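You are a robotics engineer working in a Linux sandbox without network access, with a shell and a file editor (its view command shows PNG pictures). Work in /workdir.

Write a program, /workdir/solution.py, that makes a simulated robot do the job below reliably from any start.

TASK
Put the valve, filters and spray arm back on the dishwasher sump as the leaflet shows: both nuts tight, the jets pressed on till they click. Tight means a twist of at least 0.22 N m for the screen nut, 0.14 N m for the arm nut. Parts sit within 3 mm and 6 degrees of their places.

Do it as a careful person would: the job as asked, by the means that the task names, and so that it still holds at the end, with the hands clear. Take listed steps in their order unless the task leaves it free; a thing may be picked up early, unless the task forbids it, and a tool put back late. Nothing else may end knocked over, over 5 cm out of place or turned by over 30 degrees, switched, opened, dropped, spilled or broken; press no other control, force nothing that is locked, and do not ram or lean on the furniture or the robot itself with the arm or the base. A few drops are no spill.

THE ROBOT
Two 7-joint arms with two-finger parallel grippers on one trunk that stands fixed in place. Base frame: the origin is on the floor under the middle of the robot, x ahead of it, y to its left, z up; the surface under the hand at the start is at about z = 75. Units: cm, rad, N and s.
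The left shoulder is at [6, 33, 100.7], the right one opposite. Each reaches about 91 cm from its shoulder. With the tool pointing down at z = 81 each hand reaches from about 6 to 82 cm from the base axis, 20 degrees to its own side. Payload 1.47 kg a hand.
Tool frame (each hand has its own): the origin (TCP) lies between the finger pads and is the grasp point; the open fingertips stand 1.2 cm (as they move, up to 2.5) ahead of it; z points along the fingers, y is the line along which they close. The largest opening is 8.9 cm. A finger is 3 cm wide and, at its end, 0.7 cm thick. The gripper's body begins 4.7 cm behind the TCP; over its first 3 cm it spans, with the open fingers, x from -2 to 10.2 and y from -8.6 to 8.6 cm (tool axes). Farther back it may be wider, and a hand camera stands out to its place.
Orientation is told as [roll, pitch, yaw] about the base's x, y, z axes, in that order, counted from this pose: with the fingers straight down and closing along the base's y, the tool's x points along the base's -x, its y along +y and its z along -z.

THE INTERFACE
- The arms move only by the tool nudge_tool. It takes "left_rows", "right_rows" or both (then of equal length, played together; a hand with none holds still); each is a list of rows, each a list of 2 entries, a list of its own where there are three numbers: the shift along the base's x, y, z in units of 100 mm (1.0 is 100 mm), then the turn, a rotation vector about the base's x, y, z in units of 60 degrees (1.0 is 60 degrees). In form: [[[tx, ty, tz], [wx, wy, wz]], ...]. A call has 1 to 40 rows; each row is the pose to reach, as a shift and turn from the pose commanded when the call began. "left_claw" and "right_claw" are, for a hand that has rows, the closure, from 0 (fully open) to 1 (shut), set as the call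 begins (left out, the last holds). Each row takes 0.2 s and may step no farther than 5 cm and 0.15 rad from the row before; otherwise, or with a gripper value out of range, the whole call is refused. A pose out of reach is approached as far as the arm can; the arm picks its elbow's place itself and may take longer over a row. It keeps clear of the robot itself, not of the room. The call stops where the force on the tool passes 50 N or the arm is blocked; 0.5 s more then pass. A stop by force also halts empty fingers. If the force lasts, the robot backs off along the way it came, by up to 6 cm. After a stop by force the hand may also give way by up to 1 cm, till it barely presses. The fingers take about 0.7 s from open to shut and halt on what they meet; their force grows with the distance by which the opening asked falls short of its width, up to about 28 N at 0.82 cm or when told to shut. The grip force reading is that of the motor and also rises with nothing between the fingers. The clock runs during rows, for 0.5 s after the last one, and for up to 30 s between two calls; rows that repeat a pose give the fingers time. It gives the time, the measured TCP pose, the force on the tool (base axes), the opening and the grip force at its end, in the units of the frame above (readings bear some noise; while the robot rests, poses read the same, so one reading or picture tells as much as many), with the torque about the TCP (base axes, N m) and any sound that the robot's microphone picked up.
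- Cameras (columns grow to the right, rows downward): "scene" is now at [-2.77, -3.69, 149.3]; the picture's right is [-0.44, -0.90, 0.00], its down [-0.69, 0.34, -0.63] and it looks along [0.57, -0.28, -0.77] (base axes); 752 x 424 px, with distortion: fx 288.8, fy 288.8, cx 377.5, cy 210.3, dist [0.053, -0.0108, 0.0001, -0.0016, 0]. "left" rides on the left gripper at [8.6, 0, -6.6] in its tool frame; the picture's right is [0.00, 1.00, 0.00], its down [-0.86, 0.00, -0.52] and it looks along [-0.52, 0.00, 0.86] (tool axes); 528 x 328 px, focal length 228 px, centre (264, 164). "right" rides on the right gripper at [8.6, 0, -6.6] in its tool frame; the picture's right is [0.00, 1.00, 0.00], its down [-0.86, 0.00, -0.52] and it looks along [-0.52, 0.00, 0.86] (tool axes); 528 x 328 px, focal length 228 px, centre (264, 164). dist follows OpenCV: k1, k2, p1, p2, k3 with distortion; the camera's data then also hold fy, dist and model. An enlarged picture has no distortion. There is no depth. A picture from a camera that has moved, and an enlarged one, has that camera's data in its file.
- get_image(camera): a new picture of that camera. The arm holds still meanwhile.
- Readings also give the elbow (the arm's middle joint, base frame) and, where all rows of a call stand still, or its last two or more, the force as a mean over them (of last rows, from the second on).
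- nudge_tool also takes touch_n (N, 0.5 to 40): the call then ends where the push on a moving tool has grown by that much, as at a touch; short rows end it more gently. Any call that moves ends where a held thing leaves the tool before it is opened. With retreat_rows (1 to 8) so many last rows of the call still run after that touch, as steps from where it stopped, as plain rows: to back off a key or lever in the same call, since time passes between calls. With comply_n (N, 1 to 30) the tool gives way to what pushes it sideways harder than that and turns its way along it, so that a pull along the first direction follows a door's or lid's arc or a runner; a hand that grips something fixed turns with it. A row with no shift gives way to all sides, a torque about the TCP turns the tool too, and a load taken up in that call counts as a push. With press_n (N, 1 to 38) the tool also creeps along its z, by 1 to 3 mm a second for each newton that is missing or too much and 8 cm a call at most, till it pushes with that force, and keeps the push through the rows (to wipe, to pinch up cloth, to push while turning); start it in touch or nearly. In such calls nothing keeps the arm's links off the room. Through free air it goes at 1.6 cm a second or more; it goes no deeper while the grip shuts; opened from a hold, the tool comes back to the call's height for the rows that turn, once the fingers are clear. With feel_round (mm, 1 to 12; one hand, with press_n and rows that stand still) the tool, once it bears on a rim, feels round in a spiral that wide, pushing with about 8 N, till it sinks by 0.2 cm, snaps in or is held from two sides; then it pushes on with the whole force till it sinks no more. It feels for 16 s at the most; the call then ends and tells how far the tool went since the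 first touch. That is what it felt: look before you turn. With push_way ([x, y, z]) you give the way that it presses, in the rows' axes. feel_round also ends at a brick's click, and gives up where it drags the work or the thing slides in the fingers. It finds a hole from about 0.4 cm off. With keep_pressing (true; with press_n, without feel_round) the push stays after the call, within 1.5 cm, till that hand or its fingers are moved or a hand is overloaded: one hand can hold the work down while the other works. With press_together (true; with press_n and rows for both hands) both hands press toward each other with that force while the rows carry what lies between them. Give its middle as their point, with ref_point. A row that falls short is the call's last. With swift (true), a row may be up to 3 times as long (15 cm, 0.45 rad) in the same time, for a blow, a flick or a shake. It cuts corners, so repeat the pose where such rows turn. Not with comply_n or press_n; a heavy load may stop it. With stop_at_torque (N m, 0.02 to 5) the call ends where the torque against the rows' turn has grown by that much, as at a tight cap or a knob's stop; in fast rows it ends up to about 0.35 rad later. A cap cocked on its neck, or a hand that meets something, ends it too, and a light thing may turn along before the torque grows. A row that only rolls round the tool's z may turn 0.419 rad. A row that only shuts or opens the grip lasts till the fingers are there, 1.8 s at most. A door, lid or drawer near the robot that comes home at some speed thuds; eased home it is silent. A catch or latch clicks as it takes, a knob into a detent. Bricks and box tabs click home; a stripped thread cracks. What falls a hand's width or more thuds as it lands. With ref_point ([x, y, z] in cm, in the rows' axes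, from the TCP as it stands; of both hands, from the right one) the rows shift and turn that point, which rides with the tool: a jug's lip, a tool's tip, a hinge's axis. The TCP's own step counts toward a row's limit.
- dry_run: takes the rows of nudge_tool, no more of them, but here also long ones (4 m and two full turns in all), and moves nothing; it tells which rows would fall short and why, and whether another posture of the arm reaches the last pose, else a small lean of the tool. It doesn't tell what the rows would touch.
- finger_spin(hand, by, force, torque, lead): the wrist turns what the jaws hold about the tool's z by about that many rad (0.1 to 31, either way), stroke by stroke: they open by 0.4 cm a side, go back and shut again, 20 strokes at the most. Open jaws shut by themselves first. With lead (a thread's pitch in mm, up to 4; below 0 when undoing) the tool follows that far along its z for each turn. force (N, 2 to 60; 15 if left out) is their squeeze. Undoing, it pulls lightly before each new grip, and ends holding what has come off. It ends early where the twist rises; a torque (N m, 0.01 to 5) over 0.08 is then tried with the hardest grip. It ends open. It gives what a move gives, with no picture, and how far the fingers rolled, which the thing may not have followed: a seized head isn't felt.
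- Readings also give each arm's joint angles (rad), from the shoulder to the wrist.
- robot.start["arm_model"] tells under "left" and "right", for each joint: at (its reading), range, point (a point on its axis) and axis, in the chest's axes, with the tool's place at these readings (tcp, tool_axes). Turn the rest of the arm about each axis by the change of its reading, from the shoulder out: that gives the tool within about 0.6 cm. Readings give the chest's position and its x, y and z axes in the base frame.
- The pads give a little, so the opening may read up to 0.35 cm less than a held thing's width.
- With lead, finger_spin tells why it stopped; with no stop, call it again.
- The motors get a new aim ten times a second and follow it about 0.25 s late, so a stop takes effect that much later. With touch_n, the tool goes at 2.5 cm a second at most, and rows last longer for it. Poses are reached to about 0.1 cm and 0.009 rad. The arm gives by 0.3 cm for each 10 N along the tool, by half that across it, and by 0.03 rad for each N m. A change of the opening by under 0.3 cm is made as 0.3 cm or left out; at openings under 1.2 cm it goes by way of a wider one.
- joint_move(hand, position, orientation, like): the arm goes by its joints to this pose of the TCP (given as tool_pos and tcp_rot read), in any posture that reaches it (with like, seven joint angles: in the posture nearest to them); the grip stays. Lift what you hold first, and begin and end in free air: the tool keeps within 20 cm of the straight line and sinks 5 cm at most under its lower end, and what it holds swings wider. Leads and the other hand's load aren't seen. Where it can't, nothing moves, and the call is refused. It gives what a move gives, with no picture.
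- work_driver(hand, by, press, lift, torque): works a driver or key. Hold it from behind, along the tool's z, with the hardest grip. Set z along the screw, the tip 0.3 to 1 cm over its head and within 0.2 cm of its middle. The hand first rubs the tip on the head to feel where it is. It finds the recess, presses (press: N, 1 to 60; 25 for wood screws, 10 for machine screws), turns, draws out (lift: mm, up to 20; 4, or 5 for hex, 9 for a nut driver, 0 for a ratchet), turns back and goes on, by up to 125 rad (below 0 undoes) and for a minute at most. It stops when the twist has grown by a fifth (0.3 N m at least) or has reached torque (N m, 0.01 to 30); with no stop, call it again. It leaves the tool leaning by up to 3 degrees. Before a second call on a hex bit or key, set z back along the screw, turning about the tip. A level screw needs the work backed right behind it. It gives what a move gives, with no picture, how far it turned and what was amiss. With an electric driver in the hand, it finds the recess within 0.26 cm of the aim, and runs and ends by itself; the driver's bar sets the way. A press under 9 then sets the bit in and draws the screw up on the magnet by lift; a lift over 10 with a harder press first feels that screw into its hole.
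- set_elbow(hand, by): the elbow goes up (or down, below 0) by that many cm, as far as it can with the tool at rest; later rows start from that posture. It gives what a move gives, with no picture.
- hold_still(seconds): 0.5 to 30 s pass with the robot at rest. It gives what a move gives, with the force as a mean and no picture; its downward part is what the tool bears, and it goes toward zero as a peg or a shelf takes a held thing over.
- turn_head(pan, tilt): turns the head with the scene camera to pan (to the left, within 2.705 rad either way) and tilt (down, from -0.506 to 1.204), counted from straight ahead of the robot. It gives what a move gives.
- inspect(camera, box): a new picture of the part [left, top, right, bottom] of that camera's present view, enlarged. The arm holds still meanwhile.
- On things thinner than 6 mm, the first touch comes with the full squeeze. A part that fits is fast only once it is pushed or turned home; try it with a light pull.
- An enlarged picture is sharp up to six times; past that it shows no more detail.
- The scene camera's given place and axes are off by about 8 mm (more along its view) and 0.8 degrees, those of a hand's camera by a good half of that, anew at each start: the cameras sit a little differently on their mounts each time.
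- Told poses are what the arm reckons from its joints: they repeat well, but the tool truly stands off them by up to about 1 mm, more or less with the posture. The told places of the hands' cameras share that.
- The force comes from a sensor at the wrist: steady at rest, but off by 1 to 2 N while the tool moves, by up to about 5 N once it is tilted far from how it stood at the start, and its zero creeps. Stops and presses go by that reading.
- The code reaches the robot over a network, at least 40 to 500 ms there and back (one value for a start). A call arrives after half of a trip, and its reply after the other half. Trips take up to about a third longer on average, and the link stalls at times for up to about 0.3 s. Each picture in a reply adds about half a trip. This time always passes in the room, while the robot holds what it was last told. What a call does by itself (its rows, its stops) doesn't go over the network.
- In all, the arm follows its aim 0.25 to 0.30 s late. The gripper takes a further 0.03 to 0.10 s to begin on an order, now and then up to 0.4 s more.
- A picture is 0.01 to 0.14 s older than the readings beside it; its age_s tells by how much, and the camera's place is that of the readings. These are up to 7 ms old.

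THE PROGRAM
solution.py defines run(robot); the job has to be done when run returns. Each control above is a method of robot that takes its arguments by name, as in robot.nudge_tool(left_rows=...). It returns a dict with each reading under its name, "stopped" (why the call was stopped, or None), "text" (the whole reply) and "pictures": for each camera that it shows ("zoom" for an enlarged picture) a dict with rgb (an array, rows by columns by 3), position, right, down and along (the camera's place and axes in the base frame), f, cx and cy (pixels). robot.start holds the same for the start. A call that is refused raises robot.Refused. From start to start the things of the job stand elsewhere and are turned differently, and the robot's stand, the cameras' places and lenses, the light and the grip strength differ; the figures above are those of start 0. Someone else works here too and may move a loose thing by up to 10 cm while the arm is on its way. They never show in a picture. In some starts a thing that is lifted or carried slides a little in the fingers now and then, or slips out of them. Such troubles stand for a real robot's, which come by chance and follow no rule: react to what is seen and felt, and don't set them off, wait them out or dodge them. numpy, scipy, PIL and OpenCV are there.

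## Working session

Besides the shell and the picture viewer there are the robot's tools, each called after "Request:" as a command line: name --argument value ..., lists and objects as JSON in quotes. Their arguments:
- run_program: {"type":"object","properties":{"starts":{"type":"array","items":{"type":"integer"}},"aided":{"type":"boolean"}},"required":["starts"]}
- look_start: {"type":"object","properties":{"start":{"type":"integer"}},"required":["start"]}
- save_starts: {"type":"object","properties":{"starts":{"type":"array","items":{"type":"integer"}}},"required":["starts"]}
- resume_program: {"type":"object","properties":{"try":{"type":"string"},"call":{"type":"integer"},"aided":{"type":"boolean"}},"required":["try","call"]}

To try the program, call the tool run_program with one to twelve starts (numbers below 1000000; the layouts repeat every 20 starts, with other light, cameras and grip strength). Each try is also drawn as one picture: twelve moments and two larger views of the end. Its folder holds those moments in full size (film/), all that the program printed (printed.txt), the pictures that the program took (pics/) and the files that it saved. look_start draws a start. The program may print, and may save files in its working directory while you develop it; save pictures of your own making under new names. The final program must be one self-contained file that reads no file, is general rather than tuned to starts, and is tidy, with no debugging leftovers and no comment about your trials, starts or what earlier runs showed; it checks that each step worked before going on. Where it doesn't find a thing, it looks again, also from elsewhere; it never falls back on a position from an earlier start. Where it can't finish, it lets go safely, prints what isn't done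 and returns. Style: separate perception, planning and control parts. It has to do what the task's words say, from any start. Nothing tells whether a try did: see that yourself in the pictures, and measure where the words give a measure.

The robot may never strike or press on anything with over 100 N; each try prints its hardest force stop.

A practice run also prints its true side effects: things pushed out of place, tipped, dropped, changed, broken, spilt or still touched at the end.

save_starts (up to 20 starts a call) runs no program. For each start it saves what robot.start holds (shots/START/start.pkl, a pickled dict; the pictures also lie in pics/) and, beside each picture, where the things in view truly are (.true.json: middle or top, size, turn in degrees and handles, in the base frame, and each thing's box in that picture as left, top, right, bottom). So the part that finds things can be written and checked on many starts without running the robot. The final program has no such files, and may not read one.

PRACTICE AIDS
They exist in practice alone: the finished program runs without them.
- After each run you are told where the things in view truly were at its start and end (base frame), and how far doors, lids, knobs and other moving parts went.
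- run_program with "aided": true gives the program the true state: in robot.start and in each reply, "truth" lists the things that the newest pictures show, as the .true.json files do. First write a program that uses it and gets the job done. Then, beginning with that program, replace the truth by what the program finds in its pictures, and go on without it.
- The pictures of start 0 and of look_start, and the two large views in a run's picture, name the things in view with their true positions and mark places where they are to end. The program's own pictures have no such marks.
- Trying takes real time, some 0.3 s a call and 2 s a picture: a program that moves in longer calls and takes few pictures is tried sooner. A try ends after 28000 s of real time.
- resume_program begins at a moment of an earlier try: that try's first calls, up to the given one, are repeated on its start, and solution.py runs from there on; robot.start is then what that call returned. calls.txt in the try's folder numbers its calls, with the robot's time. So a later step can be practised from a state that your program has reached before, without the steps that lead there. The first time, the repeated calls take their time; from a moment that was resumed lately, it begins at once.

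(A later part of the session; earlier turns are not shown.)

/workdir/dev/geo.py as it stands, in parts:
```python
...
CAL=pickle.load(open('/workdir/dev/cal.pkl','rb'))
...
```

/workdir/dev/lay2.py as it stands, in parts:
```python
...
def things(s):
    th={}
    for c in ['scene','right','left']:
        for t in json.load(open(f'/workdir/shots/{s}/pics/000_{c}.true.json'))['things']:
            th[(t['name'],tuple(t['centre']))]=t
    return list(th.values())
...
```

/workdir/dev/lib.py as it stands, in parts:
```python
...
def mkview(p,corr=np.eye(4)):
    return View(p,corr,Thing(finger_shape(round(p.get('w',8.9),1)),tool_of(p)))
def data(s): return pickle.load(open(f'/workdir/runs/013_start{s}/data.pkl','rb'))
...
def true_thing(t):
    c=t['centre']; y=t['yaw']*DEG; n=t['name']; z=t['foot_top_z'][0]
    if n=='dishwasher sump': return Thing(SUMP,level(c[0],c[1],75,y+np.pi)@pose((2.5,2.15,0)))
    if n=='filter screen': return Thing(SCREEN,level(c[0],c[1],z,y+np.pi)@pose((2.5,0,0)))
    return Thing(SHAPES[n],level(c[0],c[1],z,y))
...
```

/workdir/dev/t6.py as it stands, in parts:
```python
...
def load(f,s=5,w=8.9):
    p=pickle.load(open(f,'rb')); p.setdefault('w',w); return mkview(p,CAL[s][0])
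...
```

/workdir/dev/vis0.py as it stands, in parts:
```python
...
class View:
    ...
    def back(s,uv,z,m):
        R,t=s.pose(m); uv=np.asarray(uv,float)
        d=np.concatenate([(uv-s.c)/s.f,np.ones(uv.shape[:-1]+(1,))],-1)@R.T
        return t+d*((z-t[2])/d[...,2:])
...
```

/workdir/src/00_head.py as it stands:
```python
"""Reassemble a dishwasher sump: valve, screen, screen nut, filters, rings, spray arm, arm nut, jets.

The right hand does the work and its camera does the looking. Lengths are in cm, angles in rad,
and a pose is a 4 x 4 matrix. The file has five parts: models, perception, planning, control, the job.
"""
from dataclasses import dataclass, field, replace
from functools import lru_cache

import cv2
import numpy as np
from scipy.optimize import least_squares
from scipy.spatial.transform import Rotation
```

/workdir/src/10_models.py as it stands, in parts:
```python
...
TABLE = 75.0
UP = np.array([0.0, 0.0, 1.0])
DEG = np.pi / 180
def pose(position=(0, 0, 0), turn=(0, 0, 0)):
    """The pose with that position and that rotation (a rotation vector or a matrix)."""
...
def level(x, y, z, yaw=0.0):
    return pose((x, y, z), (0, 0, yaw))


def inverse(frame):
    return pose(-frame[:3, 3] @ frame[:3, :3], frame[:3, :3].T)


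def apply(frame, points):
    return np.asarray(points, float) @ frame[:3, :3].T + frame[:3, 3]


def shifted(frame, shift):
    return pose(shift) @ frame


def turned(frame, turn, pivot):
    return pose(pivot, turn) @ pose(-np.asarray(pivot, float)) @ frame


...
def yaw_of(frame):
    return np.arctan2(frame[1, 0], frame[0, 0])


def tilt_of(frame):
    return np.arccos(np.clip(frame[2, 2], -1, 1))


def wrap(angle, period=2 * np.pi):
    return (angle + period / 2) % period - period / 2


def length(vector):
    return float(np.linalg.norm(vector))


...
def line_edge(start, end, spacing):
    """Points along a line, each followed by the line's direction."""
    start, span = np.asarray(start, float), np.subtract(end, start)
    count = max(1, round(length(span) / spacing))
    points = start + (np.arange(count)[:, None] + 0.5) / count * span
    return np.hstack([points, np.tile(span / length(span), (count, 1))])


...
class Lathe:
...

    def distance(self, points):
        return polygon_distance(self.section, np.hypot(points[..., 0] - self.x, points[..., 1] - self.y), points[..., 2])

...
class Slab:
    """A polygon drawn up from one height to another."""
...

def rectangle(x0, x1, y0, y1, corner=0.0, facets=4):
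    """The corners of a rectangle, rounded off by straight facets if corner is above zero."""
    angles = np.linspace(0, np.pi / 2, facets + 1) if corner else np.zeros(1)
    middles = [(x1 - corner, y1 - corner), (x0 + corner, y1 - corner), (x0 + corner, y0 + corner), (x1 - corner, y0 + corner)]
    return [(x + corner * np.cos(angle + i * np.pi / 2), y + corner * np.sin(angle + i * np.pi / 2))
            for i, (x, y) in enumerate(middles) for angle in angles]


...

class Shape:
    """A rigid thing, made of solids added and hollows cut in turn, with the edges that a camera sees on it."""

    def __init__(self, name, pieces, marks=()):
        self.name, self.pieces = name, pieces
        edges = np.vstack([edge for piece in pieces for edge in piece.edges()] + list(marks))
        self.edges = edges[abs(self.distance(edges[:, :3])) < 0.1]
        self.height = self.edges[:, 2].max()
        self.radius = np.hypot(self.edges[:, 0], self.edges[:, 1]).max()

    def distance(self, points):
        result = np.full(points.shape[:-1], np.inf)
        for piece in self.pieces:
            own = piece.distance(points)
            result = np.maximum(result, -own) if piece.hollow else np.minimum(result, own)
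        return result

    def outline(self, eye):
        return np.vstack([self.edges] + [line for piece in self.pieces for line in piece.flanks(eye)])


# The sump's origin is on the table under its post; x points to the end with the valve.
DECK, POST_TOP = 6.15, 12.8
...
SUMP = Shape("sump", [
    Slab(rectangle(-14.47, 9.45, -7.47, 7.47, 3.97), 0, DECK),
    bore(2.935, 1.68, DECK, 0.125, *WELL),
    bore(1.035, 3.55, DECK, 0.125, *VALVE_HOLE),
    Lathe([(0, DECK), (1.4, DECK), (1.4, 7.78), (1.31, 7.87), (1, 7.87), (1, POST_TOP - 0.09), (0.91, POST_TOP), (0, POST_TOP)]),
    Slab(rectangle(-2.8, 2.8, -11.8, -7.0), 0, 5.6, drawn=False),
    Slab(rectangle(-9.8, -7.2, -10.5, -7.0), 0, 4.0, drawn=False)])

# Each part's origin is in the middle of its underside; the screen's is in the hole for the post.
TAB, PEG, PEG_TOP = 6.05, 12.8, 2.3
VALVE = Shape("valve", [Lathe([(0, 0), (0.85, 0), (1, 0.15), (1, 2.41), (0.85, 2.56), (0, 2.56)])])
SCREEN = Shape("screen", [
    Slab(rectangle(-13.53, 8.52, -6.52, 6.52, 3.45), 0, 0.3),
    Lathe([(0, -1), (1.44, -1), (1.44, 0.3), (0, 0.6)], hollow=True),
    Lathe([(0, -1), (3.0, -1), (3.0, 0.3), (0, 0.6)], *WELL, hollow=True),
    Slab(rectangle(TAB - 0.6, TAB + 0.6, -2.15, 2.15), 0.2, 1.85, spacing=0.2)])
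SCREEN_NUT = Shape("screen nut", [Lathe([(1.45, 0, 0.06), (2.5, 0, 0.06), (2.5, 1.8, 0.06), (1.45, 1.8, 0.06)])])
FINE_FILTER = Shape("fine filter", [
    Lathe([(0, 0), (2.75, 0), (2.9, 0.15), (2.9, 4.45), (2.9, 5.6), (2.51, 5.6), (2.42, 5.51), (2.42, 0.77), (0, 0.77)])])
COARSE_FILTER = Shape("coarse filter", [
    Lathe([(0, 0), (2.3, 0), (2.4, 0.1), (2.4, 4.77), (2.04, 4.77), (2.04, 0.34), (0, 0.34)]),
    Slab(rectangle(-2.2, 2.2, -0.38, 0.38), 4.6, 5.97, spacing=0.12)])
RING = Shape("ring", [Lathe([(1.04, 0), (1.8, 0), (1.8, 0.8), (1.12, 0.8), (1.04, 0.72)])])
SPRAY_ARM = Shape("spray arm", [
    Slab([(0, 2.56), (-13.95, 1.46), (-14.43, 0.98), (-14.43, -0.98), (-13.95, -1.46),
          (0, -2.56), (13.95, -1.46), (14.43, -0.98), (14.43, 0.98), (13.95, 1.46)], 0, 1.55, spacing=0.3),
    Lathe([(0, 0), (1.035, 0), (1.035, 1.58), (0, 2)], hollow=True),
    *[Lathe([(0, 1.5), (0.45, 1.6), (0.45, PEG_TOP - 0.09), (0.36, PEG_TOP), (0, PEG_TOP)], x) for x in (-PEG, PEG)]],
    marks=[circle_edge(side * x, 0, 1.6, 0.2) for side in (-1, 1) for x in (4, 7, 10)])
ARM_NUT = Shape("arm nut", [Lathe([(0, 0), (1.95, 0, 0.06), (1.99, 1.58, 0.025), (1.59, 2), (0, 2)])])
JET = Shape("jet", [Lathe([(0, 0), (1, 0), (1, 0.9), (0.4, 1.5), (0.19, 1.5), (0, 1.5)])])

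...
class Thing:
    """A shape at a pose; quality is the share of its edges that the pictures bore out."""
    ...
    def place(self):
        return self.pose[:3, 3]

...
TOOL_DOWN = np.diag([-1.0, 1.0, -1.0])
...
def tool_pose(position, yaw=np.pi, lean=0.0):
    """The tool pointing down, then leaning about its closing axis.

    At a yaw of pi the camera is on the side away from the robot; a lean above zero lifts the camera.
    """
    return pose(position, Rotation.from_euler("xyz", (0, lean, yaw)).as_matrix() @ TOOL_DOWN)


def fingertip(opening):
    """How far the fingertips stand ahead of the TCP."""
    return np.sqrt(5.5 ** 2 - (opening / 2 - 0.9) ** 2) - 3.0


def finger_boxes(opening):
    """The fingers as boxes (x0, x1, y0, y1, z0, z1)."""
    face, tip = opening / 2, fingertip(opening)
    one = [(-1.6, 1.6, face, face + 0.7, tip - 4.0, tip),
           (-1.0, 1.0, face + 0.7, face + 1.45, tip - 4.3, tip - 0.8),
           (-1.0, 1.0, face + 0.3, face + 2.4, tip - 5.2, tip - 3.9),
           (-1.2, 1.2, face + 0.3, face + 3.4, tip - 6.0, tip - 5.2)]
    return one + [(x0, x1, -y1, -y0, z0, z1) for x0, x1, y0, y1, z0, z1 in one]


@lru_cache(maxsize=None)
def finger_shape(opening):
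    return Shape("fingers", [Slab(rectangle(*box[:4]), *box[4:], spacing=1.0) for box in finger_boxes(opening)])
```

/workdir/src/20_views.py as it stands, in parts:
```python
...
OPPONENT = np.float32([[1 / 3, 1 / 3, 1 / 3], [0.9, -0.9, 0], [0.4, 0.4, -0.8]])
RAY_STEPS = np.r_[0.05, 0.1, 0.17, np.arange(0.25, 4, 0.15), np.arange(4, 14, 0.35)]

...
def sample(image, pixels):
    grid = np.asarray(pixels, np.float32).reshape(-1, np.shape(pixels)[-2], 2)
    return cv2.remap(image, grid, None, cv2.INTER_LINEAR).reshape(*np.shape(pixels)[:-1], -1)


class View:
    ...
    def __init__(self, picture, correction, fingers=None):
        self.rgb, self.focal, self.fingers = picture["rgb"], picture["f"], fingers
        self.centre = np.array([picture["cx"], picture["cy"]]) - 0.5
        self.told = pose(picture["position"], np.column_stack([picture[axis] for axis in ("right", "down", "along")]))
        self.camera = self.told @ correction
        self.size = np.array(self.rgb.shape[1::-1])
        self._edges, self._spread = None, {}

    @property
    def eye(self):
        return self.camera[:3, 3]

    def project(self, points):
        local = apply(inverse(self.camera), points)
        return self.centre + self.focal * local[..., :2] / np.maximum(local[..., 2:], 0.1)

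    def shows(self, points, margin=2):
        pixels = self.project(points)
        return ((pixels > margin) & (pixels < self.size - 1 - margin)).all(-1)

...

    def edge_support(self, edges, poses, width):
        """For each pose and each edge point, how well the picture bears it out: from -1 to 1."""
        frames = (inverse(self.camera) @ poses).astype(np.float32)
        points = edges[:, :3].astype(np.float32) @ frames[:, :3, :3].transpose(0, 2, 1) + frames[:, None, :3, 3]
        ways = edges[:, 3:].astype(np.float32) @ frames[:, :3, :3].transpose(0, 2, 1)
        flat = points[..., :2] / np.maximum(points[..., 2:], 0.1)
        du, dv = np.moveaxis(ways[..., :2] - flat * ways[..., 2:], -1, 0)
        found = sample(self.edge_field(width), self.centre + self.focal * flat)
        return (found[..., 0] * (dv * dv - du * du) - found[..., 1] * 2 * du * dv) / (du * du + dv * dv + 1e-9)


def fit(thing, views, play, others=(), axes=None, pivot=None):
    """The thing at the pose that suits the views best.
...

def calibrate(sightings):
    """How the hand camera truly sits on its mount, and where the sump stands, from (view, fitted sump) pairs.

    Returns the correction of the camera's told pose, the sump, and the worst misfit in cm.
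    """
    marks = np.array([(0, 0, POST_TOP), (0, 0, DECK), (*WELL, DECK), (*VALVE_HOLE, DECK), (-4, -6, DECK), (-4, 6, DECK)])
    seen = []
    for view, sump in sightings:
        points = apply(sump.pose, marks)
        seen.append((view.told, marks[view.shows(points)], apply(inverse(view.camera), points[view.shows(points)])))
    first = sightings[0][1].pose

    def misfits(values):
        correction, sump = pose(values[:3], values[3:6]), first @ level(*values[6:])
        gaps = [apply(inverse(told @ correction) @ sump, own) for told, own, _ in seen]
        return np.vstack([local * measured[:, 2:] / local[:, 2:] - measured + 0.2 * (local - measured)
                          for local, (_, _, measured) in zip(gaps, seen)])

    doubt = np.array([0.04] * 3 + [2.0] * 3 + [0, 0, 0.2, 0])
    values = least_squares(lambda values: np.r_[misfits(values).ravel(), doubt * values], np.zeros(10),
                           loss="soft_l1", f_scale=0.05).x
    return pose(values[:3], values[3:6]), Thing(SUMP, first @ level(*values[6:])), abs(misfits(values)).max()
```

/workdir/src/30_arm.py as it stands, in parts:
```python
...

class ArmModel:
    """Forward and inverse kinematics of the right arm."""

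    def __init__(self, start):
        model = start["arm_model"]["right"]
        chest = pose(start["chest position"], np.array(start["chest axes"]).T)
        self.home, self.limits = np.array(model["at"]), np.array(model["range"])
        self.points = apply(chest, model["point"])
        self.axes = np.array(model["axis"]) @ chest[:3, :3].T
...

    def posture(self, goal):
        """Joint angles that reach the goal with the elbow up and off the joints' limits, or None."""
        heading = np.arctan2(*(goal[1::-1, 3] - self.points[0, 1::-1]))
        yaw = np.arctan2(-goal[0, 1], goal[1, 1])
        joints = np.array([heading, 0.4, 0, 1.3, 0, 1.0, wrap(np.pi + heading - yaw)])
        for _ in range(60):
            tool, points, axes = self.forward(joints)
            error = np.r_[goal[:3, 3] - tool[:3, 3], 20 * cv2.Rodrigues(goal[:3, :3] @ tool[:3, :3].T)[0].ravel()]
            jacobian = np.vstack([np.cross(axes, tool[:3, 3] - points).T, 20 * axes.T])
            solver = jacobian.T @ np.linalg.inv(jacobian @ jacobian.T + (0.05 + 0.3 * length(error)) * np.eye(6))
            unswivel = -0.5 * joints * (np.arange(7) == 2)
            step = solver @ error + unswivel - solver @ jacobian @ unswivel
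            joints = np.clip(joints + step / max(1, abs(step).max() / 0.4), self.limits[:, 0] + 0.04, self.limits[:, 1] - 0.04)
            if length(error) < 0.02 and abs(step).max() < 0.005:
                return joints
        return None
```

```bash
cd /workdir && python3 - <<'E'
import re
p='src/10_models.py'; s=open(p).read()
s=s.replace('''def rectangle(x0,''','''class Prism(Slab):
    """A polygon in y and z, drawn along x."""

    def distance(self, points):
        return super().distance(points[..., [1, 2, 0]])


def rectangle(x0,''')
old=s[s.index('class Shape:'):s.index('    def distance(self, points):\n        result = np.full')]
s=s.replace(old,'''class Shape:
    """A rigid thing, made of solids added and hollows cut in turn, with the edges that a camera sees on it.

    colour is (hue in degrees, saturation); period is the turn after which it looks the same, zero if it is round.
    """

    def __init__(self, name, pieces, marks=(), colour=(35, 0.14), period=0.0):
        self.name, self.pieces, self.period = name, pieces, period
        self.tint = colour[1] * np.exp(1j * colour[0] * DEG)
        edges = np.vstack([edge for piece in pieces for edge in piece.edges()] + list(marks))
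        self.edges = edges[abs(self.distance(edges[:, :3])) < 0.1]
        self.height = self.edges[:, 2].max()
        self.radius = np.hypot(self.edges[:, 0], self.edges[:, 1]).max()

    @cached_property
    def core(self):
        """Points inside it: whatever its pose, a picture shows its colour there."""
        low, high = self.edges[:, :3].min(0) * (1, 1, 0), self.edges[:, :3].max(0)
        points = np.random.default_rng(0).uniform(low, high, (4000, 3))
        return points[self.distance(points) < -0.1][:24]

''')
s=s.replace('''    Slab(rectangle(-9.8, -7.2, -10.5, -7.0), 0, 4.0, drawn=False)])
''','''    Slab(rectangle(-9.8, -7.2, -10.5, -7.0), 0, 4.0, drawn=False)], period=2 * np.pi)

# The leaflet leans back on a stand; its origin is in the middle of its lower edge.
LEAFLET_CORNERS = [(-21, 0, 0.2), (21, 0, 0.2), (21, -15, 26.45), (-21, -15, 26.45)]
LEAFLET = Shape("leaflet", [Prism([(0, 0), (0, 0.2), (-15, 26.45), (-19.2, 0)], -21, 21, drawn=False)],
                [line_edge(LEAFLET_CORNERS[i - 1], LEAFLET_CORNERS[i], 0.6) for i in range(4)], (36, 0.22), 2 * np.pi)
''')
s=s.replace('(0.85, 2.56), (0, 2.56)])])','(0.85, 2.56), (0, 2.56)])], colour=(4, 0.65))')
s=s.replace('0.2, 1.85, spacing=0.2)])','0.2, 1.85, spacing=0.2)], period=2 * np.pi)')
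s=s.replace('(2.5, 1.8, 0.06), (1.45, 1.8, 0.06)])])','(2.5, 1.8, 0.06), (1.45, 1.8, 0.06)])],\n                  colour=(28, 0.52), period=np.pi / 6)')
s=s.replace('4.6, 5.97, spacing=0.12)])','4.6, 5.97, spacing=0.12)], colour=(-137, 0.46), period=np.pi)')
s=s.replace('(1.12, 0.8), (1.04, 0.72)])])','(1.12, 0.8), (1.04, 0.72)])], colour=(46, 0.56))')
s=s.replace('for x in (4, 7, 10)])','for x in (4, 7, 10)], period=np.pi)')
s=s.replace('(1.59, 2), (0, 2)])])','(1.59, 2), (0, 2)])], period=np.pi / 6)')
s=s.replace('(0.19, 1.5), (0, 1.5)])])','(0.19, 1.5), (0, 1.5)])], colour=(101, 0.42))')
open(p,'w').write(s)
p='src/00_head.py'; s=open(p).read(); s=s.replace('import lru_cache','import cached_property, lru_cache'); open(p,'w').write(s)
p='src/20_views.py'; s=open(p).read()
s=s.replace('''    def edge_support(self, edges, poses, width):''','''    def colour_support(self, shape, poses):
        """For each pose, how well the picture shows the shape's colour there: from 0 to 1."""
        points = shape.core @ poses[:, :3, :3].transpose(0, 2, 1) + poses[:, None, :3, 3]
        rgb = sample(self.rgb, self.project(points)) + 8.0
        tint = rgb @ np.exp(2j * np.pi * np.arange(3) / 3) / rgb.max(-1)
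        return (np.exp(-abs(tint - shape.tint) ** 2 / 0.09) * self.shows(points)).mean(1)

    def edge_support(self, edges, poses, width):''')
s=s.replace('''def calibrate(sightings):''','''def likely_poses(shape, rest, views, others, area, spacing):
    """Poses on the table, in the attitude rest, where the views hint at the shape; the likeliest come first."""
    edges = shape.outline(apply(inverse(rest), 40 * UP))
    overhead = edges[:, None, :3] + np.array([0.4, 1.0])[:, None] * rest[2, :3]
    edges = edges[(shape.distance(overhead) > 0.1).all(1)]
    edges = edges[np.linspace(0, len(edges) - 1, 64).astype(int)]
    x, y = np.meshgrid(np.arange(*area[:2], spacing), np.arange(*area[2:], spacing))
    places = np.column_stack([x.ravel(), y.ravel(), np.full(x.size, TABLE)])
    for other in others:
        places = places[other.distance(places + 0.15 * UP) > 0]
    period = 2 * np.pi if tilt_of(rest) % np.pi > 0.1 else shape.period
    turns = int(np.ceil(period * min(shape.radius, 12) / spacing)) if period > 1 else 1
    poses = np.array([level(0, 0, 0, period * k / turns) @ rest for k in range(turns)])[:, None].repeat(len(places), 1)
    poses[..., :3, 3] += places
    poses = poses.reshape(-1, 4, 4)
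    scores = np.zeros(len(poses))
    for view in views:
        shown = np.nonzero(view.shows(poses[:, :3, 3]))[0]
        width = 0.5 * spacing * view.focal / (view.eye[2] - TABLE)
        for part in np.split(shown, range(4000, len(shown), 4000)) if len(shown) else ():
            colour = view.colour_support(shape, poses[part])
            part, colour = part[colour > 0.25], colour[colour > 0.25]
            if len(part):
                scores[part] = np.maximum(scores[part], np.sqrt(colour) * view.edge_support(edges, poses[part], width).mean(1))
    while len(scores) and scores.max() > 0.08:
        best = poses[scores.argmax()]
        scores[abs((poses - best)[:, :2] @ np.array([shape.radius / 2, 0, shape.height, 1])).max(1) < 3 * spacing] = 0
        yield best


def search(shape, views, others, area=WORK_AREA, rest=np.eye(4)):
    """The thing of that shape that the views show best in the area (x0, x1, y0, y1) of the table, or None."""
    spacing = float(np.clip(shape.radius / 5, 0.3, 1.1))
    turn = 0 if not (shape.period or tilt_of(rest) % np.pi > 0.1) else max(2 * spacing / shape.radius, 0.12)
    best = Thing(shape, rest)
    for guess in islice(likely_poses(shape, rest, views, others, area, spacing), 6):
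        seeing = [view for view in views if view.shows(apply(guess, shape.core)).any()]
        found = fit(Thing(shape, guess), seeing, [2 * spacing, 2 * spacing, 0, 0, 0, turn], others)
        found.quality *= np.sqrt(max(view.colour_support(shape, found.pose[None])[0] for view in seeing))
        if found.quality > best.quality and all(other.distance(apply(found.pose, shape.core)).min() > 0 for other in others):
            best = found
        if best.quality > SURE:
            break
    return best if best.quality > SEEN else None


def calibrate(sightings):''')
s=s.replace('''RAY_STEPS =''','''WORK_AREA = (15, 105, -80, 10)
SEEN, SURE = 0.3, 0.5
RAY_STEPS =''')
open(p,'w').write(s)
p='src/00_head.py'; s=open(p).read(); s=s.replace('lru_cache\n','lru_cache\nfrom itertools import islice\n'); open(p,'w').write(s)
E
cat >> dev/lib.py <<'E'
def true_leaflet(t): return Thing(LEAFLET,level(*t['centre'][:2],75,t['yaw']*DEG+np.pi)@pose((0,9.52,0)))
def true_all(T): return [true_leaflet(t) if 'leaflet' in t['name'] else true_thing(t) for t in T]
def err(f,T):
    c=[t for t in T if t.shape is f.shape]; t=min(c,key=lambda t:length(t.place-f.place))
    return length(t.place-f.place),(wrap(yaw_of(f.pose)-yaw_of(t.pose),f.shape.period)/DEG if f.shape.period>1 else 0)
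E
cat > dev/s1.py <<'E'
exec(open('/workdir/dev/geo.py').read())
for s in map(int,sys.argv[1:]):
    D=data(s); T=true_all(D['truth']); found=[]; line=f'{s:2d}'; t0=time.time()
    vs=[mkview(D['pics'][f'sv{k}']) for k in range(4)]
    for sh in [LEAFLET,SUMP,SCREEN,SPRAY_ARM,COARSE_FILTER,SCREEN_NUT,FINE_FILTER,RING,RING,VALVE,JET,JET,ARM_NUT]:
        if sh is SCREEN:
            for v in vs: v.camera=v.told@CAL[s][0]
        t1=time.time(); f=search(sh,vs,found)
        if f is None: line+=f' | {sh.name[:6]} NONE'; continue
        e,a=err(f,T); found.append(f); line+=f' | {sh.name[:6]} {f.quality:.2f} {e:.1f}'+(f' {a:.0f}d' if abs(a)>3 else '')+('!!!' if e>1.6 else '')+(f' {time.time()-t1:.0f}s' if time.time()-t1>2 else '')
    print(line,round(time.time()-t0),flush=True)
E
(OMP_NUM_THREADS=1 OPENBLAS_NUM_THREADS=1 python3 dev/s1.py 0 1 2 3 4 5 & OMP_NUM_THREADS=1 OPENBLAS_NUM_THREADS=1 python3 dev/s1.py 6 7 8 9 10 11; wait)
```

```text
 6 | leafle 0.55 43.3 87d!!! 8s | sump 0.62 1.1 7s | screen 0.76 0.1 7s | spray  0.36 0.1 5s | coarse NONE | screen NONE | fine f 0.71 0.2 | ring 0.70 0.1 | ring NONE | valve 0.63 0.2 | jet 0.45 0.2 | jet NONE | arm nu 0.60 0.1 40
 0 | leafle 0.54 32.5 91d!!! 9s | sump 0.51 0.9 7s | screen 0.80 0.1 7s | spray  0.42 0.1 5s | coarse 0.46 0.2 6s | screen 0.59 0.2 | fine f NONE | ring 0.73 0.1 | ring NONE | valve 0.67 0.2 | jet NONE | jet NONE | arm nu 0.62 0.2 45
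 7 | leafle 0.49 49.2 -111d!!! 9s | sump 0.59 0.4 8s | screen NONE | spray  0.41 0.1 5s | coarse 0.52 0.2 5s | screen 0.60 0.1 | fine f 0.53 0.1 | ring 0.70 0.1 | ring 0.66 0.1 | valve 0.66 0.0 | jet 0.37 51.3!!! | jet 0.36 0.1 | arm nu 0.58 0.1 43
 1 | leafle 0.78 0.5 9s | sump 0.61 0.3 7s | screen 0.77 0.0 7s | spray  0.36 0.1 5s | coarse 0.56 0.0 4s | screen 0.47 0.1 | fine f 0.75 0.1 | ring 0.73 0.1 | ring 0.63 0.1 | valve 0.69 0.1 | jet 0.43 0.2 | jet 0.41 0.2 | arm nu 0.47 83.8!!! 43
 8 | leafle 0.56 47.6 -75d!!! 8s | sump 0.51 0.5 8s | screen NONE | spray  NONE | coarse 0.54 0.1 5s | screen 0.49 0.2 | fine f 0.46 0.2 | ring 0.62 0.2 | ring 0.65 0.2 | valve 0.65 0.2 | jet 0.40 0.2 2s | jet 0.32 0.1 | arm nu 0.52 0.2 48
 2 | leafle 0.50 56.7 98d!!! 9s | sump 0.60 0.3 8s | screen 0.79 0.1 8s | spray  0.45 0.2 7s | coarse 0.52 0.2 6s | screen 0.57 0.1 | fine f 0.62 0.2 | ring 0.60 0.2 | ring 0.54 0.2 | valve 0.45 0.2 2s | jet 0.42 0.2 | jet 0.37 0.1 | arm nu 0.54 0.2 48
 9 | leafle 0.60 52.3 91d!!! 8s | sump 0.51 0.5 7s | screen 0.76 0.2 6s | spray  NONE | coarse NONE | screen NONE | fine f 0.73 0.1 | ring 0.70 0.1 | ring 0.77 0.1 | valve 0.52 0.2 | jet 0.42 0.2 | jet 0.37 66.0!!! | arm nu 0.43 40.7!!! 40
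 3 | leafle 0.64 38.5 -95d!!! 9s | sump 0.60 0.2 8s | screen NONE | spray  0.43 0.0 5s | coarse 0.51 0.0 -4d 5s | screen 0.60 0.0 | fine f 0.60 0.1 | ring 0.70 0.1 | ring 0.69 0.1 | valve 0.62 0.1 | jet 0.40 50.3!!! | jet 0.37 0.0 | arm nu 0.62 0.1 43
10 | leafle 0.59 46.2 -93d!!! 8s | sump 0.54 0.2 8s | screen NONE | spray  0.42 0.1 5s | coarse 0.52 0.1 5s | screen 0.55 0.2 | fine f 0.48 0.2 | ring 0.74 0.1 | ring 0.69 0.1 | valve 0.72 0.2 | jet 0.36 0.2 | jet 0.33 0.1 | arm nu 0.57 0.3 45
 4 | leafle 0.53 48.9 87d!!! 8s | sump 0.55 0.2 7s | screen 0.82 0.1 7s | spray  0.30 0.1 5s | coarse NONE | screen NONE | fine f NONE | ring 0.72 0.1 | ring 0.44 0.2 | valve NONE | jet 0.36 0.2 | jet 0.33 51.5!!! | arm nu 0.62 0.1 43
11 | leafle 0.62 38.1 97d!!! 8s | sump 0.70 0.3 7s | screen 0.82 0.1 7s | spray  0.33 0.1 5s | coarse NONE | screen NONE | fine f 0.75 0.2 | ring 0.71 0.1 | ring 0.73 0.1 | valve 0.45 0.1 | jet 0.47 0.1 | jet 0.43 0.1 | arm nu 0.43 62.6!!! 41
 5 | leafle 0.60 46.4 -88d!!! 8s | sump 0.58 0.7 9s | screen NONE | spray  0.42 0.2 5s | coarse 0.49 0.3 6s | screen 0.38 0.2 | fine f 0.67 0.2 | ring 0.65 0.1 | ring 0.59 0.0 | valve 0.65 0.1 | jet 0.45 0.2 | jet NONE | arm nu 0.59 0.1 46/tmp/_sol.py:128: RuntimeWarning: divide by zero encountered in scalar divide
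  cosine = (r0 + (r1 - r0) * (eye[2] - z0) / (z1 - z0)) / abs(toward)
/tmp/_sol.py:128: RuntimeWarning: divide by zero encountered in scalar divide
  cosine = (r0 + (r1 - r0) * (eye[2] - z0) / (z1 - z0)) / abs(toward)
```

```bash
cd /workdir && python3 - <<'E'
p='src/20_views.py'; s=open(p).read()
s=s.replace('''        return (np.exp(-abs(tint - shape.tint) ** 2 / 0.09) * self.shows(points)).mean(1)''','''        bright = np.clip(2.5 * (rgb.max(-1) / self.dark - 1), 0, 1)
        return (np.exp(-abs(tint - shape.tint) ** 2 / 0.09) * bright * self.shows(points)).mean(1)''')
s=s.replace('''        self._edges, self._spread = None, {}
''','''        self.dark = np.percentile(self.rgb.max(2), 25) + 8.0
        self._edges, self._spread = None, {}
''')
s=s.replace('''                scores[part] = np.maximum(scores[part], np.sqrt(colour) * view.edge_support(edges, poses[part], width).mean(1))
    while len(scores) and scores.max() > 0.08:''','''                scores[part] += colour * np.maximum(view.edge_support(edges, poses[part], width).mean(1), 0) ** 2
    while len(scores) and scores.max() > 0.005:''')
s=s.replace("edges = shape.outline(apply(inverse(rest), 40 * UP))","edges = shape.outline(apply(inverse(rest), (0.1, 0.1, 40)))")
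open(p,'w').write(s)
E
(OMP_NUM_THREADS=1 OPENBLAS_NUM_THREADS=1 python3 dev/s1.py 0 1 2 3 4 5 & OMP_NUM_THREADS=1 OPENBLAS_NUM_THREADS=1 python3 dev/s1.py 6 7 8 9 10 11; wait)
```

```text
 6 | leafle 0.53 45.2 87d!!! 10s | sump 0.61 1.1 7s | screen 0.76 0.1 6s | spray  0.35 0.1 5s | coarse NONE | screen 0.51 0.2 | fine f 0.60 0.2 | ring 0.70 0.1 | ring 0.64 0.2 | valve 0.63 0.2 | jet 0.43 0.2 | jet NONE | arm nu 0.60 0.1 43
 0 | leafle 0.53 32.5 91d!!! 10s | sump 0.50 0.9 7s | screen 0.78 0.1 8s | spray  0.41 0.1 4s | coarse 0.42 0.2 -9d 6s | screen 0.59 0.2 | fine f NONE | ring 0.73 0.1 | ring NONE | valve 0.66 0.2 | jet NONE | jet NONE | arm nu 0.62 0.2 45
 1 | leafle 0.74 0.5 8s | sump 0.59 0.3 7s | screen 0.77 0.0 7s | spray  0.37 0.1 5s | coarse 0.52 0.0 7s | screen 0.46 0.1 2s | fine f 0.64 0.1 | ring 0.73 0.1 | ring 0.64 0.1 | valve 0.69 0.1 | jet 0.40 0.2 | jet 0.33 0.2 | arm nu 0.47 83.8!!! 46
 7 | leafle 0.40 36.8 -110d!!! 8s | sump 0.57 0.4 7s | screen NONE | spray  0.42 0.1 5s | coarse 0.45 0.2 8s | screen 0.59 0.1 | fine f 0.48 0.1 2s | ring 0.70 0.1 | ring 0.66 0.1 | valve 0.66 0.0 | jet 0.35 0.1 2s | jet 0.32 0.1 2s | arm nu 0.58 0.1 49
 2 | leafle 0.46 54.0 98d!!! 10s | sump 0.59 0.3 7s | screen 0.78 0.1 6s | spray  0.45 0.2 5s | coarse 0.47 0.2 3d 6s | screen 0.57 0.1 | fine f 0.60 0.2 | ring 0.60 0.2 | ring 0.54 0.2 | valve 0.45 0.2 | jet 0.42 0.2 | jet 0.37 0.1 | arm nu 0.54 0.2 43
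 8 | leafle 0.45 59.3 -76d!!! 11s | sump 0.50 0.5 11s | screen 0.82 0.1 7s | spray  0.38 0.1 5s | coarse 0.50 0.1 7s | screen 0.48 0.2 | fine f 0.39 0.2 | ring 0.62 0.2 | ring 0.65 0.2 | valve 0.65 0.2 | jet 0.38 0.2 | jet NONE | arm nu 0.52 0.2 52
 3 | leafle 0.44 59.4 -95d!!! 8s | sump 0.58 0.2 8s | screen 0.73 0.1 7s | spray  0.44 0.0 5s | coarse 0.46 0.1 -3d 7s | screen 0.59 0.0 | fine f 0.54 0.1 | ring 0.70 0.1 | ring 0.69 0.1 | valve 0.62 0.1 | jet 0.36 0.0 | jet 0.34 50.3!!! | arm nu 0.62 0.1 45
 9 | leafle 0.51 58.1 90d!!! 8s | sump 0.50 0.5 10s | screen 0.76 0.2 6s | spray  0.36 0.2 4s | coarse NONE | screen 0.55 0.1 | fine f 0.67 0.1 | ring 0.70 0.1 | ring 0.77 0.1 | valve 0.52 0.2 | jet 0.42 0.2 | jet NONE | arm nu 0.57 0.1 43
 4 | leafle 0.51 49.0 87d!!! 8s | sump 0.54 0.2 7s | screen 0.82 0.1 6s | spray  NONE | coarse NONE | screen NONE | fine f NONE | ring 0.72 0.1 | ring 0.44 0.2 | valve NONE | jet 0.36 0.2 | jet NONE | arm nu 0.60 0.1 44
10 | leafle 0.44 55.1 -94d!!! 8s | sump 0.53 0.2 8s | screen 0.78 0.2 8s | spray  0.43 0.1 6s | coarse 0.46 0.1 8s | screen 0.54 0.2 | fine f 0.40 0.2 | ring 0.74 0.1 | ring 0.69 0.1 | valve 0.72 0.2 | jet 0.35 0.2 | jet 0.32 0.1 | arm nu 0.57 0.3 49
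 5 | leafle 0.46 57.0 -88d!!! 9s | sump 0.56 0.7 8s | screen 0.77 0.1 7s | spray  0.42 0.2 5s | coarse 0.44 0.2 7s | screen 0.38 0.2 | fine f 0.59 0.2 | ring 0.65 0.1 | ring 0.59 0.0 | valve 0.65 0.1 | jet 0.43 0.2 2s | jet NONE | arm nu 0.59 0.1 48
11 | leafle 0.58 38.0 97d!!! 8s | sump 0.69 0.3 7s | screen 0.82 0.1 6s | spray  0.34 0.2 4s | coarse NONE | screen NONE | fine f 0.69 0.2 | ring 0.71 0.1 | ring 0.72 0.1 | valve 0.45 0.1 | jet 0.47 0.1 | jet 0.35 0.1 | arm nu 0.58 0.2 41
```

```bash
cd /workdir && cat > dev/s2.py <<'E'
exec(open('/workdir/dev/geo.py').read())
s=int(sys.argv[1]); D=data(s); T=true_all(D['truth']); L=[t for t in T if t.shape is LEAFLET][0]
vs=[mkview(D['pics'][f'sv{k}']) for k in range(4)]
print(L.place,yaw_of(L.pose)/DEG,len(LEAFLET.core),[ (v.shows(L.place),v.dark,v.colour_support(LEAFLET,L.pose[None]).round(2)) for v in vs])
e=LEAFLET.edges; print(len(e),(LEAFLET.distance(e[:,None,:3]+np.array([.4,1])[:,None]*UP)>.1).all(1).sum())
for P in islice(likely_poses(LEAFLET,np.eye(4),vs,[],WORK_AREA,1.1),8): print(P[:3,3],yaw_of(P)/DEG)
E
python3 dev/s2.py 0;python3 dev/s2.py 3
```

```text
[ 59.066 -55.681  75.   ] -1.0000000000000029 24 [(np.False_, np.float64(65.0), array([0.25])), (np.False_, np.float64(61.0), array([0.12])), (np.True_, np.float64(63.0), array([0.7])), (np.True_, np.float64(62.0), array([0.32]))]
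240 240
[ 27.1 -61.3  75. ] 88.69565217391305
[ 27.1 -43.7  75. ] 88.69565217391305
[ 27.1 -56.9  75. ] 88.69565217391305
[ 27.1 -48.1  75. ] 88.69565217391305
[ 27.1 -66.8  75. ] 88.69565217391305
[ 27.1 -52.5  75. ] 88.69565217391305
[ 17.2 -27.2  75. ] -88.69565217391303
[ 27.1 -39.3  75. ] 88.69565217391305
[ 70.57  -51.616  75.   ] 4.999999999999995 24 [(np.False_, np.float64(65.0), array([0.08])), (np.False_, np.float64(67.0), array([0.08])), (np.True_, np.float64(59.0), array([0.54])), (np.True_, np.float64(64.0), array([0.58]))]
240 240
[ 22.7 -52.5  75. ] 88.69565217391305
[ 22.7 -56.9  75. ] 88.69565217391305
[ 17.2 -25.   75. ] -88.69565217391303
[ 22.7 -72.3  75. ] 88.69565217391305
[ 22.7 -48.1  75. ] 88.69565217391305
[ 17.2 -16.2  75. ] -88.69565217391303
[104.1 -31.6  75. ] -88.69565217391303
[104.1 -38.2  75. ] -88.69565217391303
```

```bash
cd /workdir && python3 - <<'E'
p='src/10_models.py'; s=open(p).read()
s=s[:s.index('@lru_cache(maxsize=None)\ndef finger_shape')]
s=s.replace('''           (-1.2, 1.2, face + 0.3, face + 3.4, tip - 6.0, tip - 5.2)]
''','''           (-1.2, 1.2, face + 0.3, face + 3.4, tip - 6.0, tip - 5.2)]
''')
s+='''@lru_cache(maxsize=None)
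def finger_shape(opening):
    return Shape("fingers", [Slab(rectangle(*box[:4]), *box[4:], spacing=1.0) for box in finger_boxes(opening)])


def box_surface(box, spacing):
    ticks = [np.linspace(low, high, int(np.ceil((high - low) / spacing)) + 1) for low, high in np.reshape(box, (3, 2))]
    points = np.stack(np.meshgrid(*ticks), -1).reshape(-1, 3)
    return points[((points == box[::2]) | (points == box[1::2])).any(1)]


@lru_cache(maxsize=None)
def hand_surface(opening):
    """Points on the fingers, their links, the body, the camera and the wrist."""
    links = opening / 2 + 4.2
    body = [(-1.5, 1.5, -links, links, -8.0, fingertip(opening) - 5.9), (-2.5, 3.5, -5.1, 5.1, -12.0, -4.7),
            (-5.7, -2.5, -3.5, 3.5, -12.0, -8.3), (3.5, 11.2, -2.6, 2.6, -11.0, -5.5)]
    body[0] = (-1.5, 1.5, opening / 2, links, -8.0, fingertip(opening) - 5.9)
    body.append((-1.5, 1.5, -links, -opening / 2, -8.0, fingertip(opening) - 5.9))
    return np.vstack([box_surface(box, 1.0) for box in finger_boxes(opening)] + [box_surface(box, 1.8) for box in body]
                     + [box_surface((-4.5, 4.5, -4.5, 4.5, -28.0, -12.0), 3.0)])
'''
s=s.replace('''    links = opening / 2 + 4.2
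    body = [(-1.5, 1.5, -links, links, -8.0, fingertip(opening) - 5.9), (-2.5, 3.5, -5.1, 5.1, -12.0, -4.7),
            (-5.7, -2.5, -3.5, 3.5, -12.0, -8.3), (3.5, 11.2, -2.6, 2.6, -11.0, -5.5)]
    body[0] = (-1.5, 1.5, opening / 2, links, -8.0, fingertip(opening) - 5.9)
    body.append((-1.5, 1.5, -links, -opening / 2, -8.0, fingertip(opening) - 5.9))
''','''    face, knuckle = opening / 2, fingertip(opening) - 5.9
    body = [(-1.5, 1.5, face, face + 4.2, -8.0, knuckle), (-1.5, 1.5, -face - 4.2, -face, -8.0, knuckle),
            (-2.5, 3.5, -5.1, 5.1, -12.0, -4.7), (-5.7, -2.5, -3.5, 3.5, -12.0, -8.3), (3.5, 11.2, -2.6, 2.6, -11.0, -5.5)]
''')
s=s.replace('''def fingertip(opening):''','''def tool_angles(tool):
    """Roll, lean and yaw of a tool pose."""
    return Rotation.from_matrix(tool[:3, :3] @ TOOL_DOWN).as_euler("xyz")


def tool_at(position, angles):
    return pose(position, Rotation.from_euler("xyz", angles).as_matrix() @ TOOL_DOWN)


def fingertip(opening):''')
s=s.replace('''    return pose(position, Rotation.from_euler("xyz", (0, lean, yaw)).as_matrix() @ TOOL_DOWN)''','''    return tool_at(position, (0, lean, yaw))''')
open(p,'w').write(s)
E
cat > src/35_plan.py <<'E'


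@dataclass(frozen=True)
class Hold:
    """A way to hold a part: its width between the pads, and the heights of the fingertips and of the gripped wall's top.

    The pads meet the part at x along it. yaw turns the closing line from the part's y; None means any way round.
    """
    width: float
    tips: float
    top: float
    x: float = 0.0
    yaw: float = None


HOLDS = {VALVE: [Hold(2.0, 1.5, 2.4)],
         SCREEN: [Hold(4.3, 0.5, 1.85, TAB, 0.0), Hold(1.2, 0.5, 1.85, TAB, np.pi / 2)],
         SCREEN_NUT: [Hold(4.95, 0.6, 1.8)],
         FINE_FILTER: [Hold(5.8, 4.6, 5.6)],
         COARSE_FILTER: [Hold(0.76, 5.05, 5.97, 0.0, 0.0)],
         RING: [Hold(3.6, 0.15, 0.8)],
         SPRAY_ARM: [Hold(5.2, 0.3, 1.55, 0.0, 0.0)],
         ARM_NUT: [Hold(3.95, 0.7, 1.6)],
         JET: [Hold(2.0, 0.3, 0.9)]}
ALL_ROUND = np.arange(24) * 15 * DEG
LEANS = np.array([0, 8, -8, 15, -15, 22, -22, 30, 36, 42, 48, 54]) * DEG


@dataclass
class Grasp:
    """Where the tool goes, how wide the part is there, and how far the fingers open around it."""
    tool: np.ndarray
    width: float
    opening: float


def pad_pose(hold, part, yaw, lean):
    """The tool pose that lays the pads on the part with their lowest corner at the hold's height."""
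    tool = tool_pose((0, 0, 0), yaw, lean)
    x, z = np.meshgrid(np.linspace(-1.6, 1.6, 17), fingertip(hold.width) - np.linspace(0, 3, 16))
    pad = apply(tool, np.column_stack([x.ravel(), 0 * x.ravel(), z.ravel()]))
    lowest = pad[:, 2].min()
    touch = pad[pad[:, 2] < lowest + hold.top - hold.tips].mean(0)
    return shifted(tool, apply(part.pose, (hold.x, 0, hold.tips)) - (*touch[:2], lowest))


class Planner:
    """Chooses grasps, set-down poses and routes among the things of a scene."""

    def __init__(self, arm, scene):
        self.arm, self.scene = arm, scene

    def gaps(self, points, skip=(), table=True):
        """How far each point is from the nearest thing; anything over 3 cm counts as 3."""
        gaps = np.minimum(points[:, 2] - TABLE, 3.0) if table else np.full(len(points), 3.0)
        for thing in self.scene.things:
            if thing not in skip:
                local = apply(inverse(thing.pose), points)
                near = (np.hypot(local[:, 0], local[:, 1]) < thing.shape.radius + 3) & (local[:, 2] < thing.shape.height + 3)
                if near.any():
                    gaps[near] = np.minimum(gaps[near], thing.shape.distance(local[near]))
        return gaps

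    def room(self, tool, opening, skip=(), table=True):
        """The hand's gap to the things, as a share of what it needs: a hair at the fingertips, more farther back."""
        points = hand_surface(round(opening, 1))
        needed = np.clip(0.08 + 0.15 * (fingertip(opening) - points[:, 2]), 0.08, 1.0)
        return min((self.gaps(apply(tool, points) + rise * UP, skip, table) / needed).min() for rise in (0, 2, 4))

    def reaches(self, tool, rise=0.0):
        return all(self.arm.posture(shifted(tool, height * UP)) is not None for height in {0.0, rise})

    def grasps(self, part, leans=LEANS):
        """The grasps of an upright part that the hand has room and reach for, the best first."""
        for lean in leans:
            options = []
            for hold in HOLDS[part.shape]:
                for yaw in ALL_ROUND if hold.yaw is None else yaw_of(part.pose) + hold.yaw + np.array([0, np.pi]):
                    tool = pad_pose(hold, part, yaw, lean)
                    for play in (1.6, 0.9):
                        if self.room(tool, hold.width + play) > 1:
                            room = min(self.room(tool, hold.width + play, [part], table=False), 3 * play)
                            options.append((abs(wrap(yaw - np.pi)) - 1.5 * room, Grasp(tool, hold.width, hold.width + play)))
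                            break
            for _, grasp in sorted(options, key=lambda option: option[0]):
                if self.reaches(grasp.tool, LOOK_HEIGHT):
                    yield grasp

    def placing(self, part, grip, opening, seats, rise):
        """The first of the seats where the hand, holding the part like that, has room and reach; or None."""
        for seat in seats:
            tool = seat @ inverse(grip)
            if self.room(tool, opening, [part]) > 1 and self.reaches(tool, rise):
                return seat
        return None

    def turning(self, part, angle):
        """A grasp that turns a part about its origin, and how much of the angle it can do; or None."""
        for share in (1, 1 / 2, 1 / 4):
            for grasp in self.grasps(part, leans=[0.0]):
                sweep = [turned(grasp.tool, UP * turn, part.place) for turn in np.linspace(0, share * angle, 7)]
                if all(self.room(tool, grasp.opening, [part]) > 1 and self.reaches(tool) for tool in sweep):
                    return grasp, share * angle
        return None

    def free_spots(self, part):
        """Places on the table with room around them and in easy reach, the nearest to the part first."""
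        x, y = np.meshgrid(np.arange(32, 62, 2.0), np.arange(-50, -10, 2.0))
        spots = np.column_stack([x.ravel(), y.ravel(), np.full(x.size, TABLE)])
        spots = spots[self.scene.on_table(spots)]
        around = part.shape.radius * np.column_stack([np.cos(ALL_ROUND), np.sin(ALL_ROUND), 0 * ALL_ROUND])
        gaps = self.gaps((spots[:, None] + around + 0.5 * UP).reshape(-1, 3), [part], table=False).reshape(len(spots), -1).min(1)
        order = np.argsort(np.linalg.norm(spots - part.place, axis=1) - 30 * gaps)
        return spots[order[gaps[order] > 1]]

    def route(self, start, goal, opening, part=None, grip=None):
        """Corner poses of a way from start to goal: straight as seen from above, and as low as the things allow."""
        points = hand_surface(round(opening, 1))
        if part is not None:
            points = np.vstack([points, apply(grip, part.shape.edges[::3, :3]), apply(grip, part.shape.edges[::3, :3] * (1, 1, 0))])
        ends = np.array([[*tool[:3, 3], *self.arm.unwound_angles(tool)] for tool in (start, goal)])
        count = 2 + int(length(ends[1, :3] - ends[0, :3]) / 2.5 + abs(ends[1, 3:] - ends[0, 3:]).max() / 0.15)
        poses = [tool_at(values[:3], values[3:]) for values in np.linspace(*ends, count)]
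        heights = []
        for tool in poses:
            surface, rise = apply(tool, points), 0.0
            while (gap := self.gaps(surface + rise * UP, [part]).min()) < TRAVEL_GAP:
                rise += TRAVEL_GAP + 0.3 - gap
            heights.append(tool[2, 3] + rise)
        heights = np.minimum(np.maximum.accumulate(heights), np.maximum.accumulate(heights[::-1])[::-1])
        heights = np.maximum(heights, np.maximum(np.r_[heights[1:], 0], np.r_[0, heights[:-1]]))
        return [shifted(tool, (height - tool[2, 3]) * UP) for tool, height in zip(poses, heights)] + [goal]
E
python3 - <<'E'
p='/workdir/src/30_arm.py'; s=open(p).read()
s=s.replace('''class ArmModel:''','''LOOK_HEIGHT = 6.0
TRAVEL_GAP = 2.0


class ArmModel:''')
s=s.replace('''    def posture(self, goal):''','''    def heading(self, tool):
        return np.arctan2(*(tool[1::-1, 3] - self.points[0, 1::-1]))

    def unwound_angles(self, tool):
        """The tool's angles, with the yaw counted the way round that the wrist can turn."""
        roll, lean, yaw = tool_angles(tool)
        return roll, lean, self.heading(tool) + (yaw - self.heading(tool)) % (2 * np.pi)

    def posture(self, goal):''')
s=s.replace('''        heading = np.arctan2(*(goal[1::-1, 3] - self.points[0, 1::-1]))
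        yaw = np.arctan2(-goal[0, 1], goal[1, 1])
        joints = np.array([heading, 0.4, 0, 1.3, 0, 1.0, wrap(np.pi + heading - yaw)])
''','''        heading = self.heading(goal)
        joints = np.array([heading, 0.4, 0, 1.3, 0, 1.0, wrap(np.pi + heading - tool_angles(goal)[2])])
''')
open(p,'w').write(s)
E
cat > dev/p1.py <<'E'
exec(open('/workdir/dev/lib.py').read())
sys.path.insert(0,'/workdir/dev'); from lay2 import things
import types
for s in map(int,sys.argv[1:]):
    st=pickle.load(open(f'/workdir/shots/{s}/start.pkl','rb')); A=ArmModel(st)
    T=true_all(things(s)); sc=types.SimpleNamespace(things=T); P=Planner(A,sc); sump=[t for t in T if t.shape is SUMP][0]
    line=f'{s:2d} n={len(T)}'; t0=time.time()
    for sh in [VALVE,SCREEN,SCREEN_NUT,FINE_FILTER,COARSE_FILTER,RING,SPRAY_ARM,RING,ARM_NUT,JET,JET]:
        c=[t for t in T if t.shape is sh]
        if not c: continue
        part=c[0]; ok=None
        for g in P.grasps(part):
            if sh is not SCREEN: ok=''; break
            grip=inverse(g.tool)@part.pose
            seat=P.placing(part,grip,g.opening,[sump.pose@level(0,0,DECK,y) for y in sorted(wrap(ALL_ROUND),key=abs)],11)
            if seat is not None: ok=f' seat {yaw_of(seat)/DEG:.0f} w{g.width} q4 {A.posture(g.tool)[3]:.2f}'; break
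        if ok is None: line+=f' | {sh.name} NONE {part.place.round()}'
        else:
            a=tool_angles(g.tool)/DEG; room=P.room(g.tool,g.opening,[part],False)
            if abs(a[1])>1 or room<3 or sh is SCREEN or g.opening-g.width<1: line+=f' | {sh.name} yaw {a[2]%360:.0f} lean {a[1]:.0f} room {room:.1f} play {g.opening-g.width:.1f}{ok}'
        T.remove(part)
    print(line,round(time.time()-t0),flush=True)
E
export OMP_NUM_THREADS=1 OPENBLAS_NUM_THREADS=1; (python3 dev/p1.py 0 1 2 3 4 5 6 7 8 9 & python3 dev/p1.py 10 11 12 13 14 15 16 17 18 19; wait) | sort -n; python3 -c "
import pickle;m=pickle.load(open('/workdir/shots/0/start.pkl','rb'))['arm_model']['right'];print(m['range'])"
```

```text
[[-3.05433, 3.05433], [-2.02458, 2.05949], [-3.05433, 3.05433], [-0.05236, 3.15905], [-3.05433, 3.05433], [-1.65806, 3.10669], [-3.05433, 3.05433]]Traceback (most recent call last):
  File "/workdir/dev/p1.py", line 6, in <module>
    T=true_all(things(s)); sc=types.SimpleNamespace(things=T); P=Planner(A,sc); sump=[t for t in T if t.shape is SUMP][0]
                                                                                     ~~~~~~~~~~~~~~~~~~~~~~~~~~~~~~~~~^^^
IndexError: list index out of range
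Traceback (most recent call last):
  File "/workdir/dev/p1.py", line 6, in <module>
    T=true_all(things(s)); sc=types.SimpleNamespace(things=T); P=Planner(A,sc); sump=[t for t in T if t.shape is SUMP][0]
                                                                                     ~~~~~~~~~~~~~~~~~~~~~~~~~~~~~~~~~^^^
IndexError: list index out of range
```

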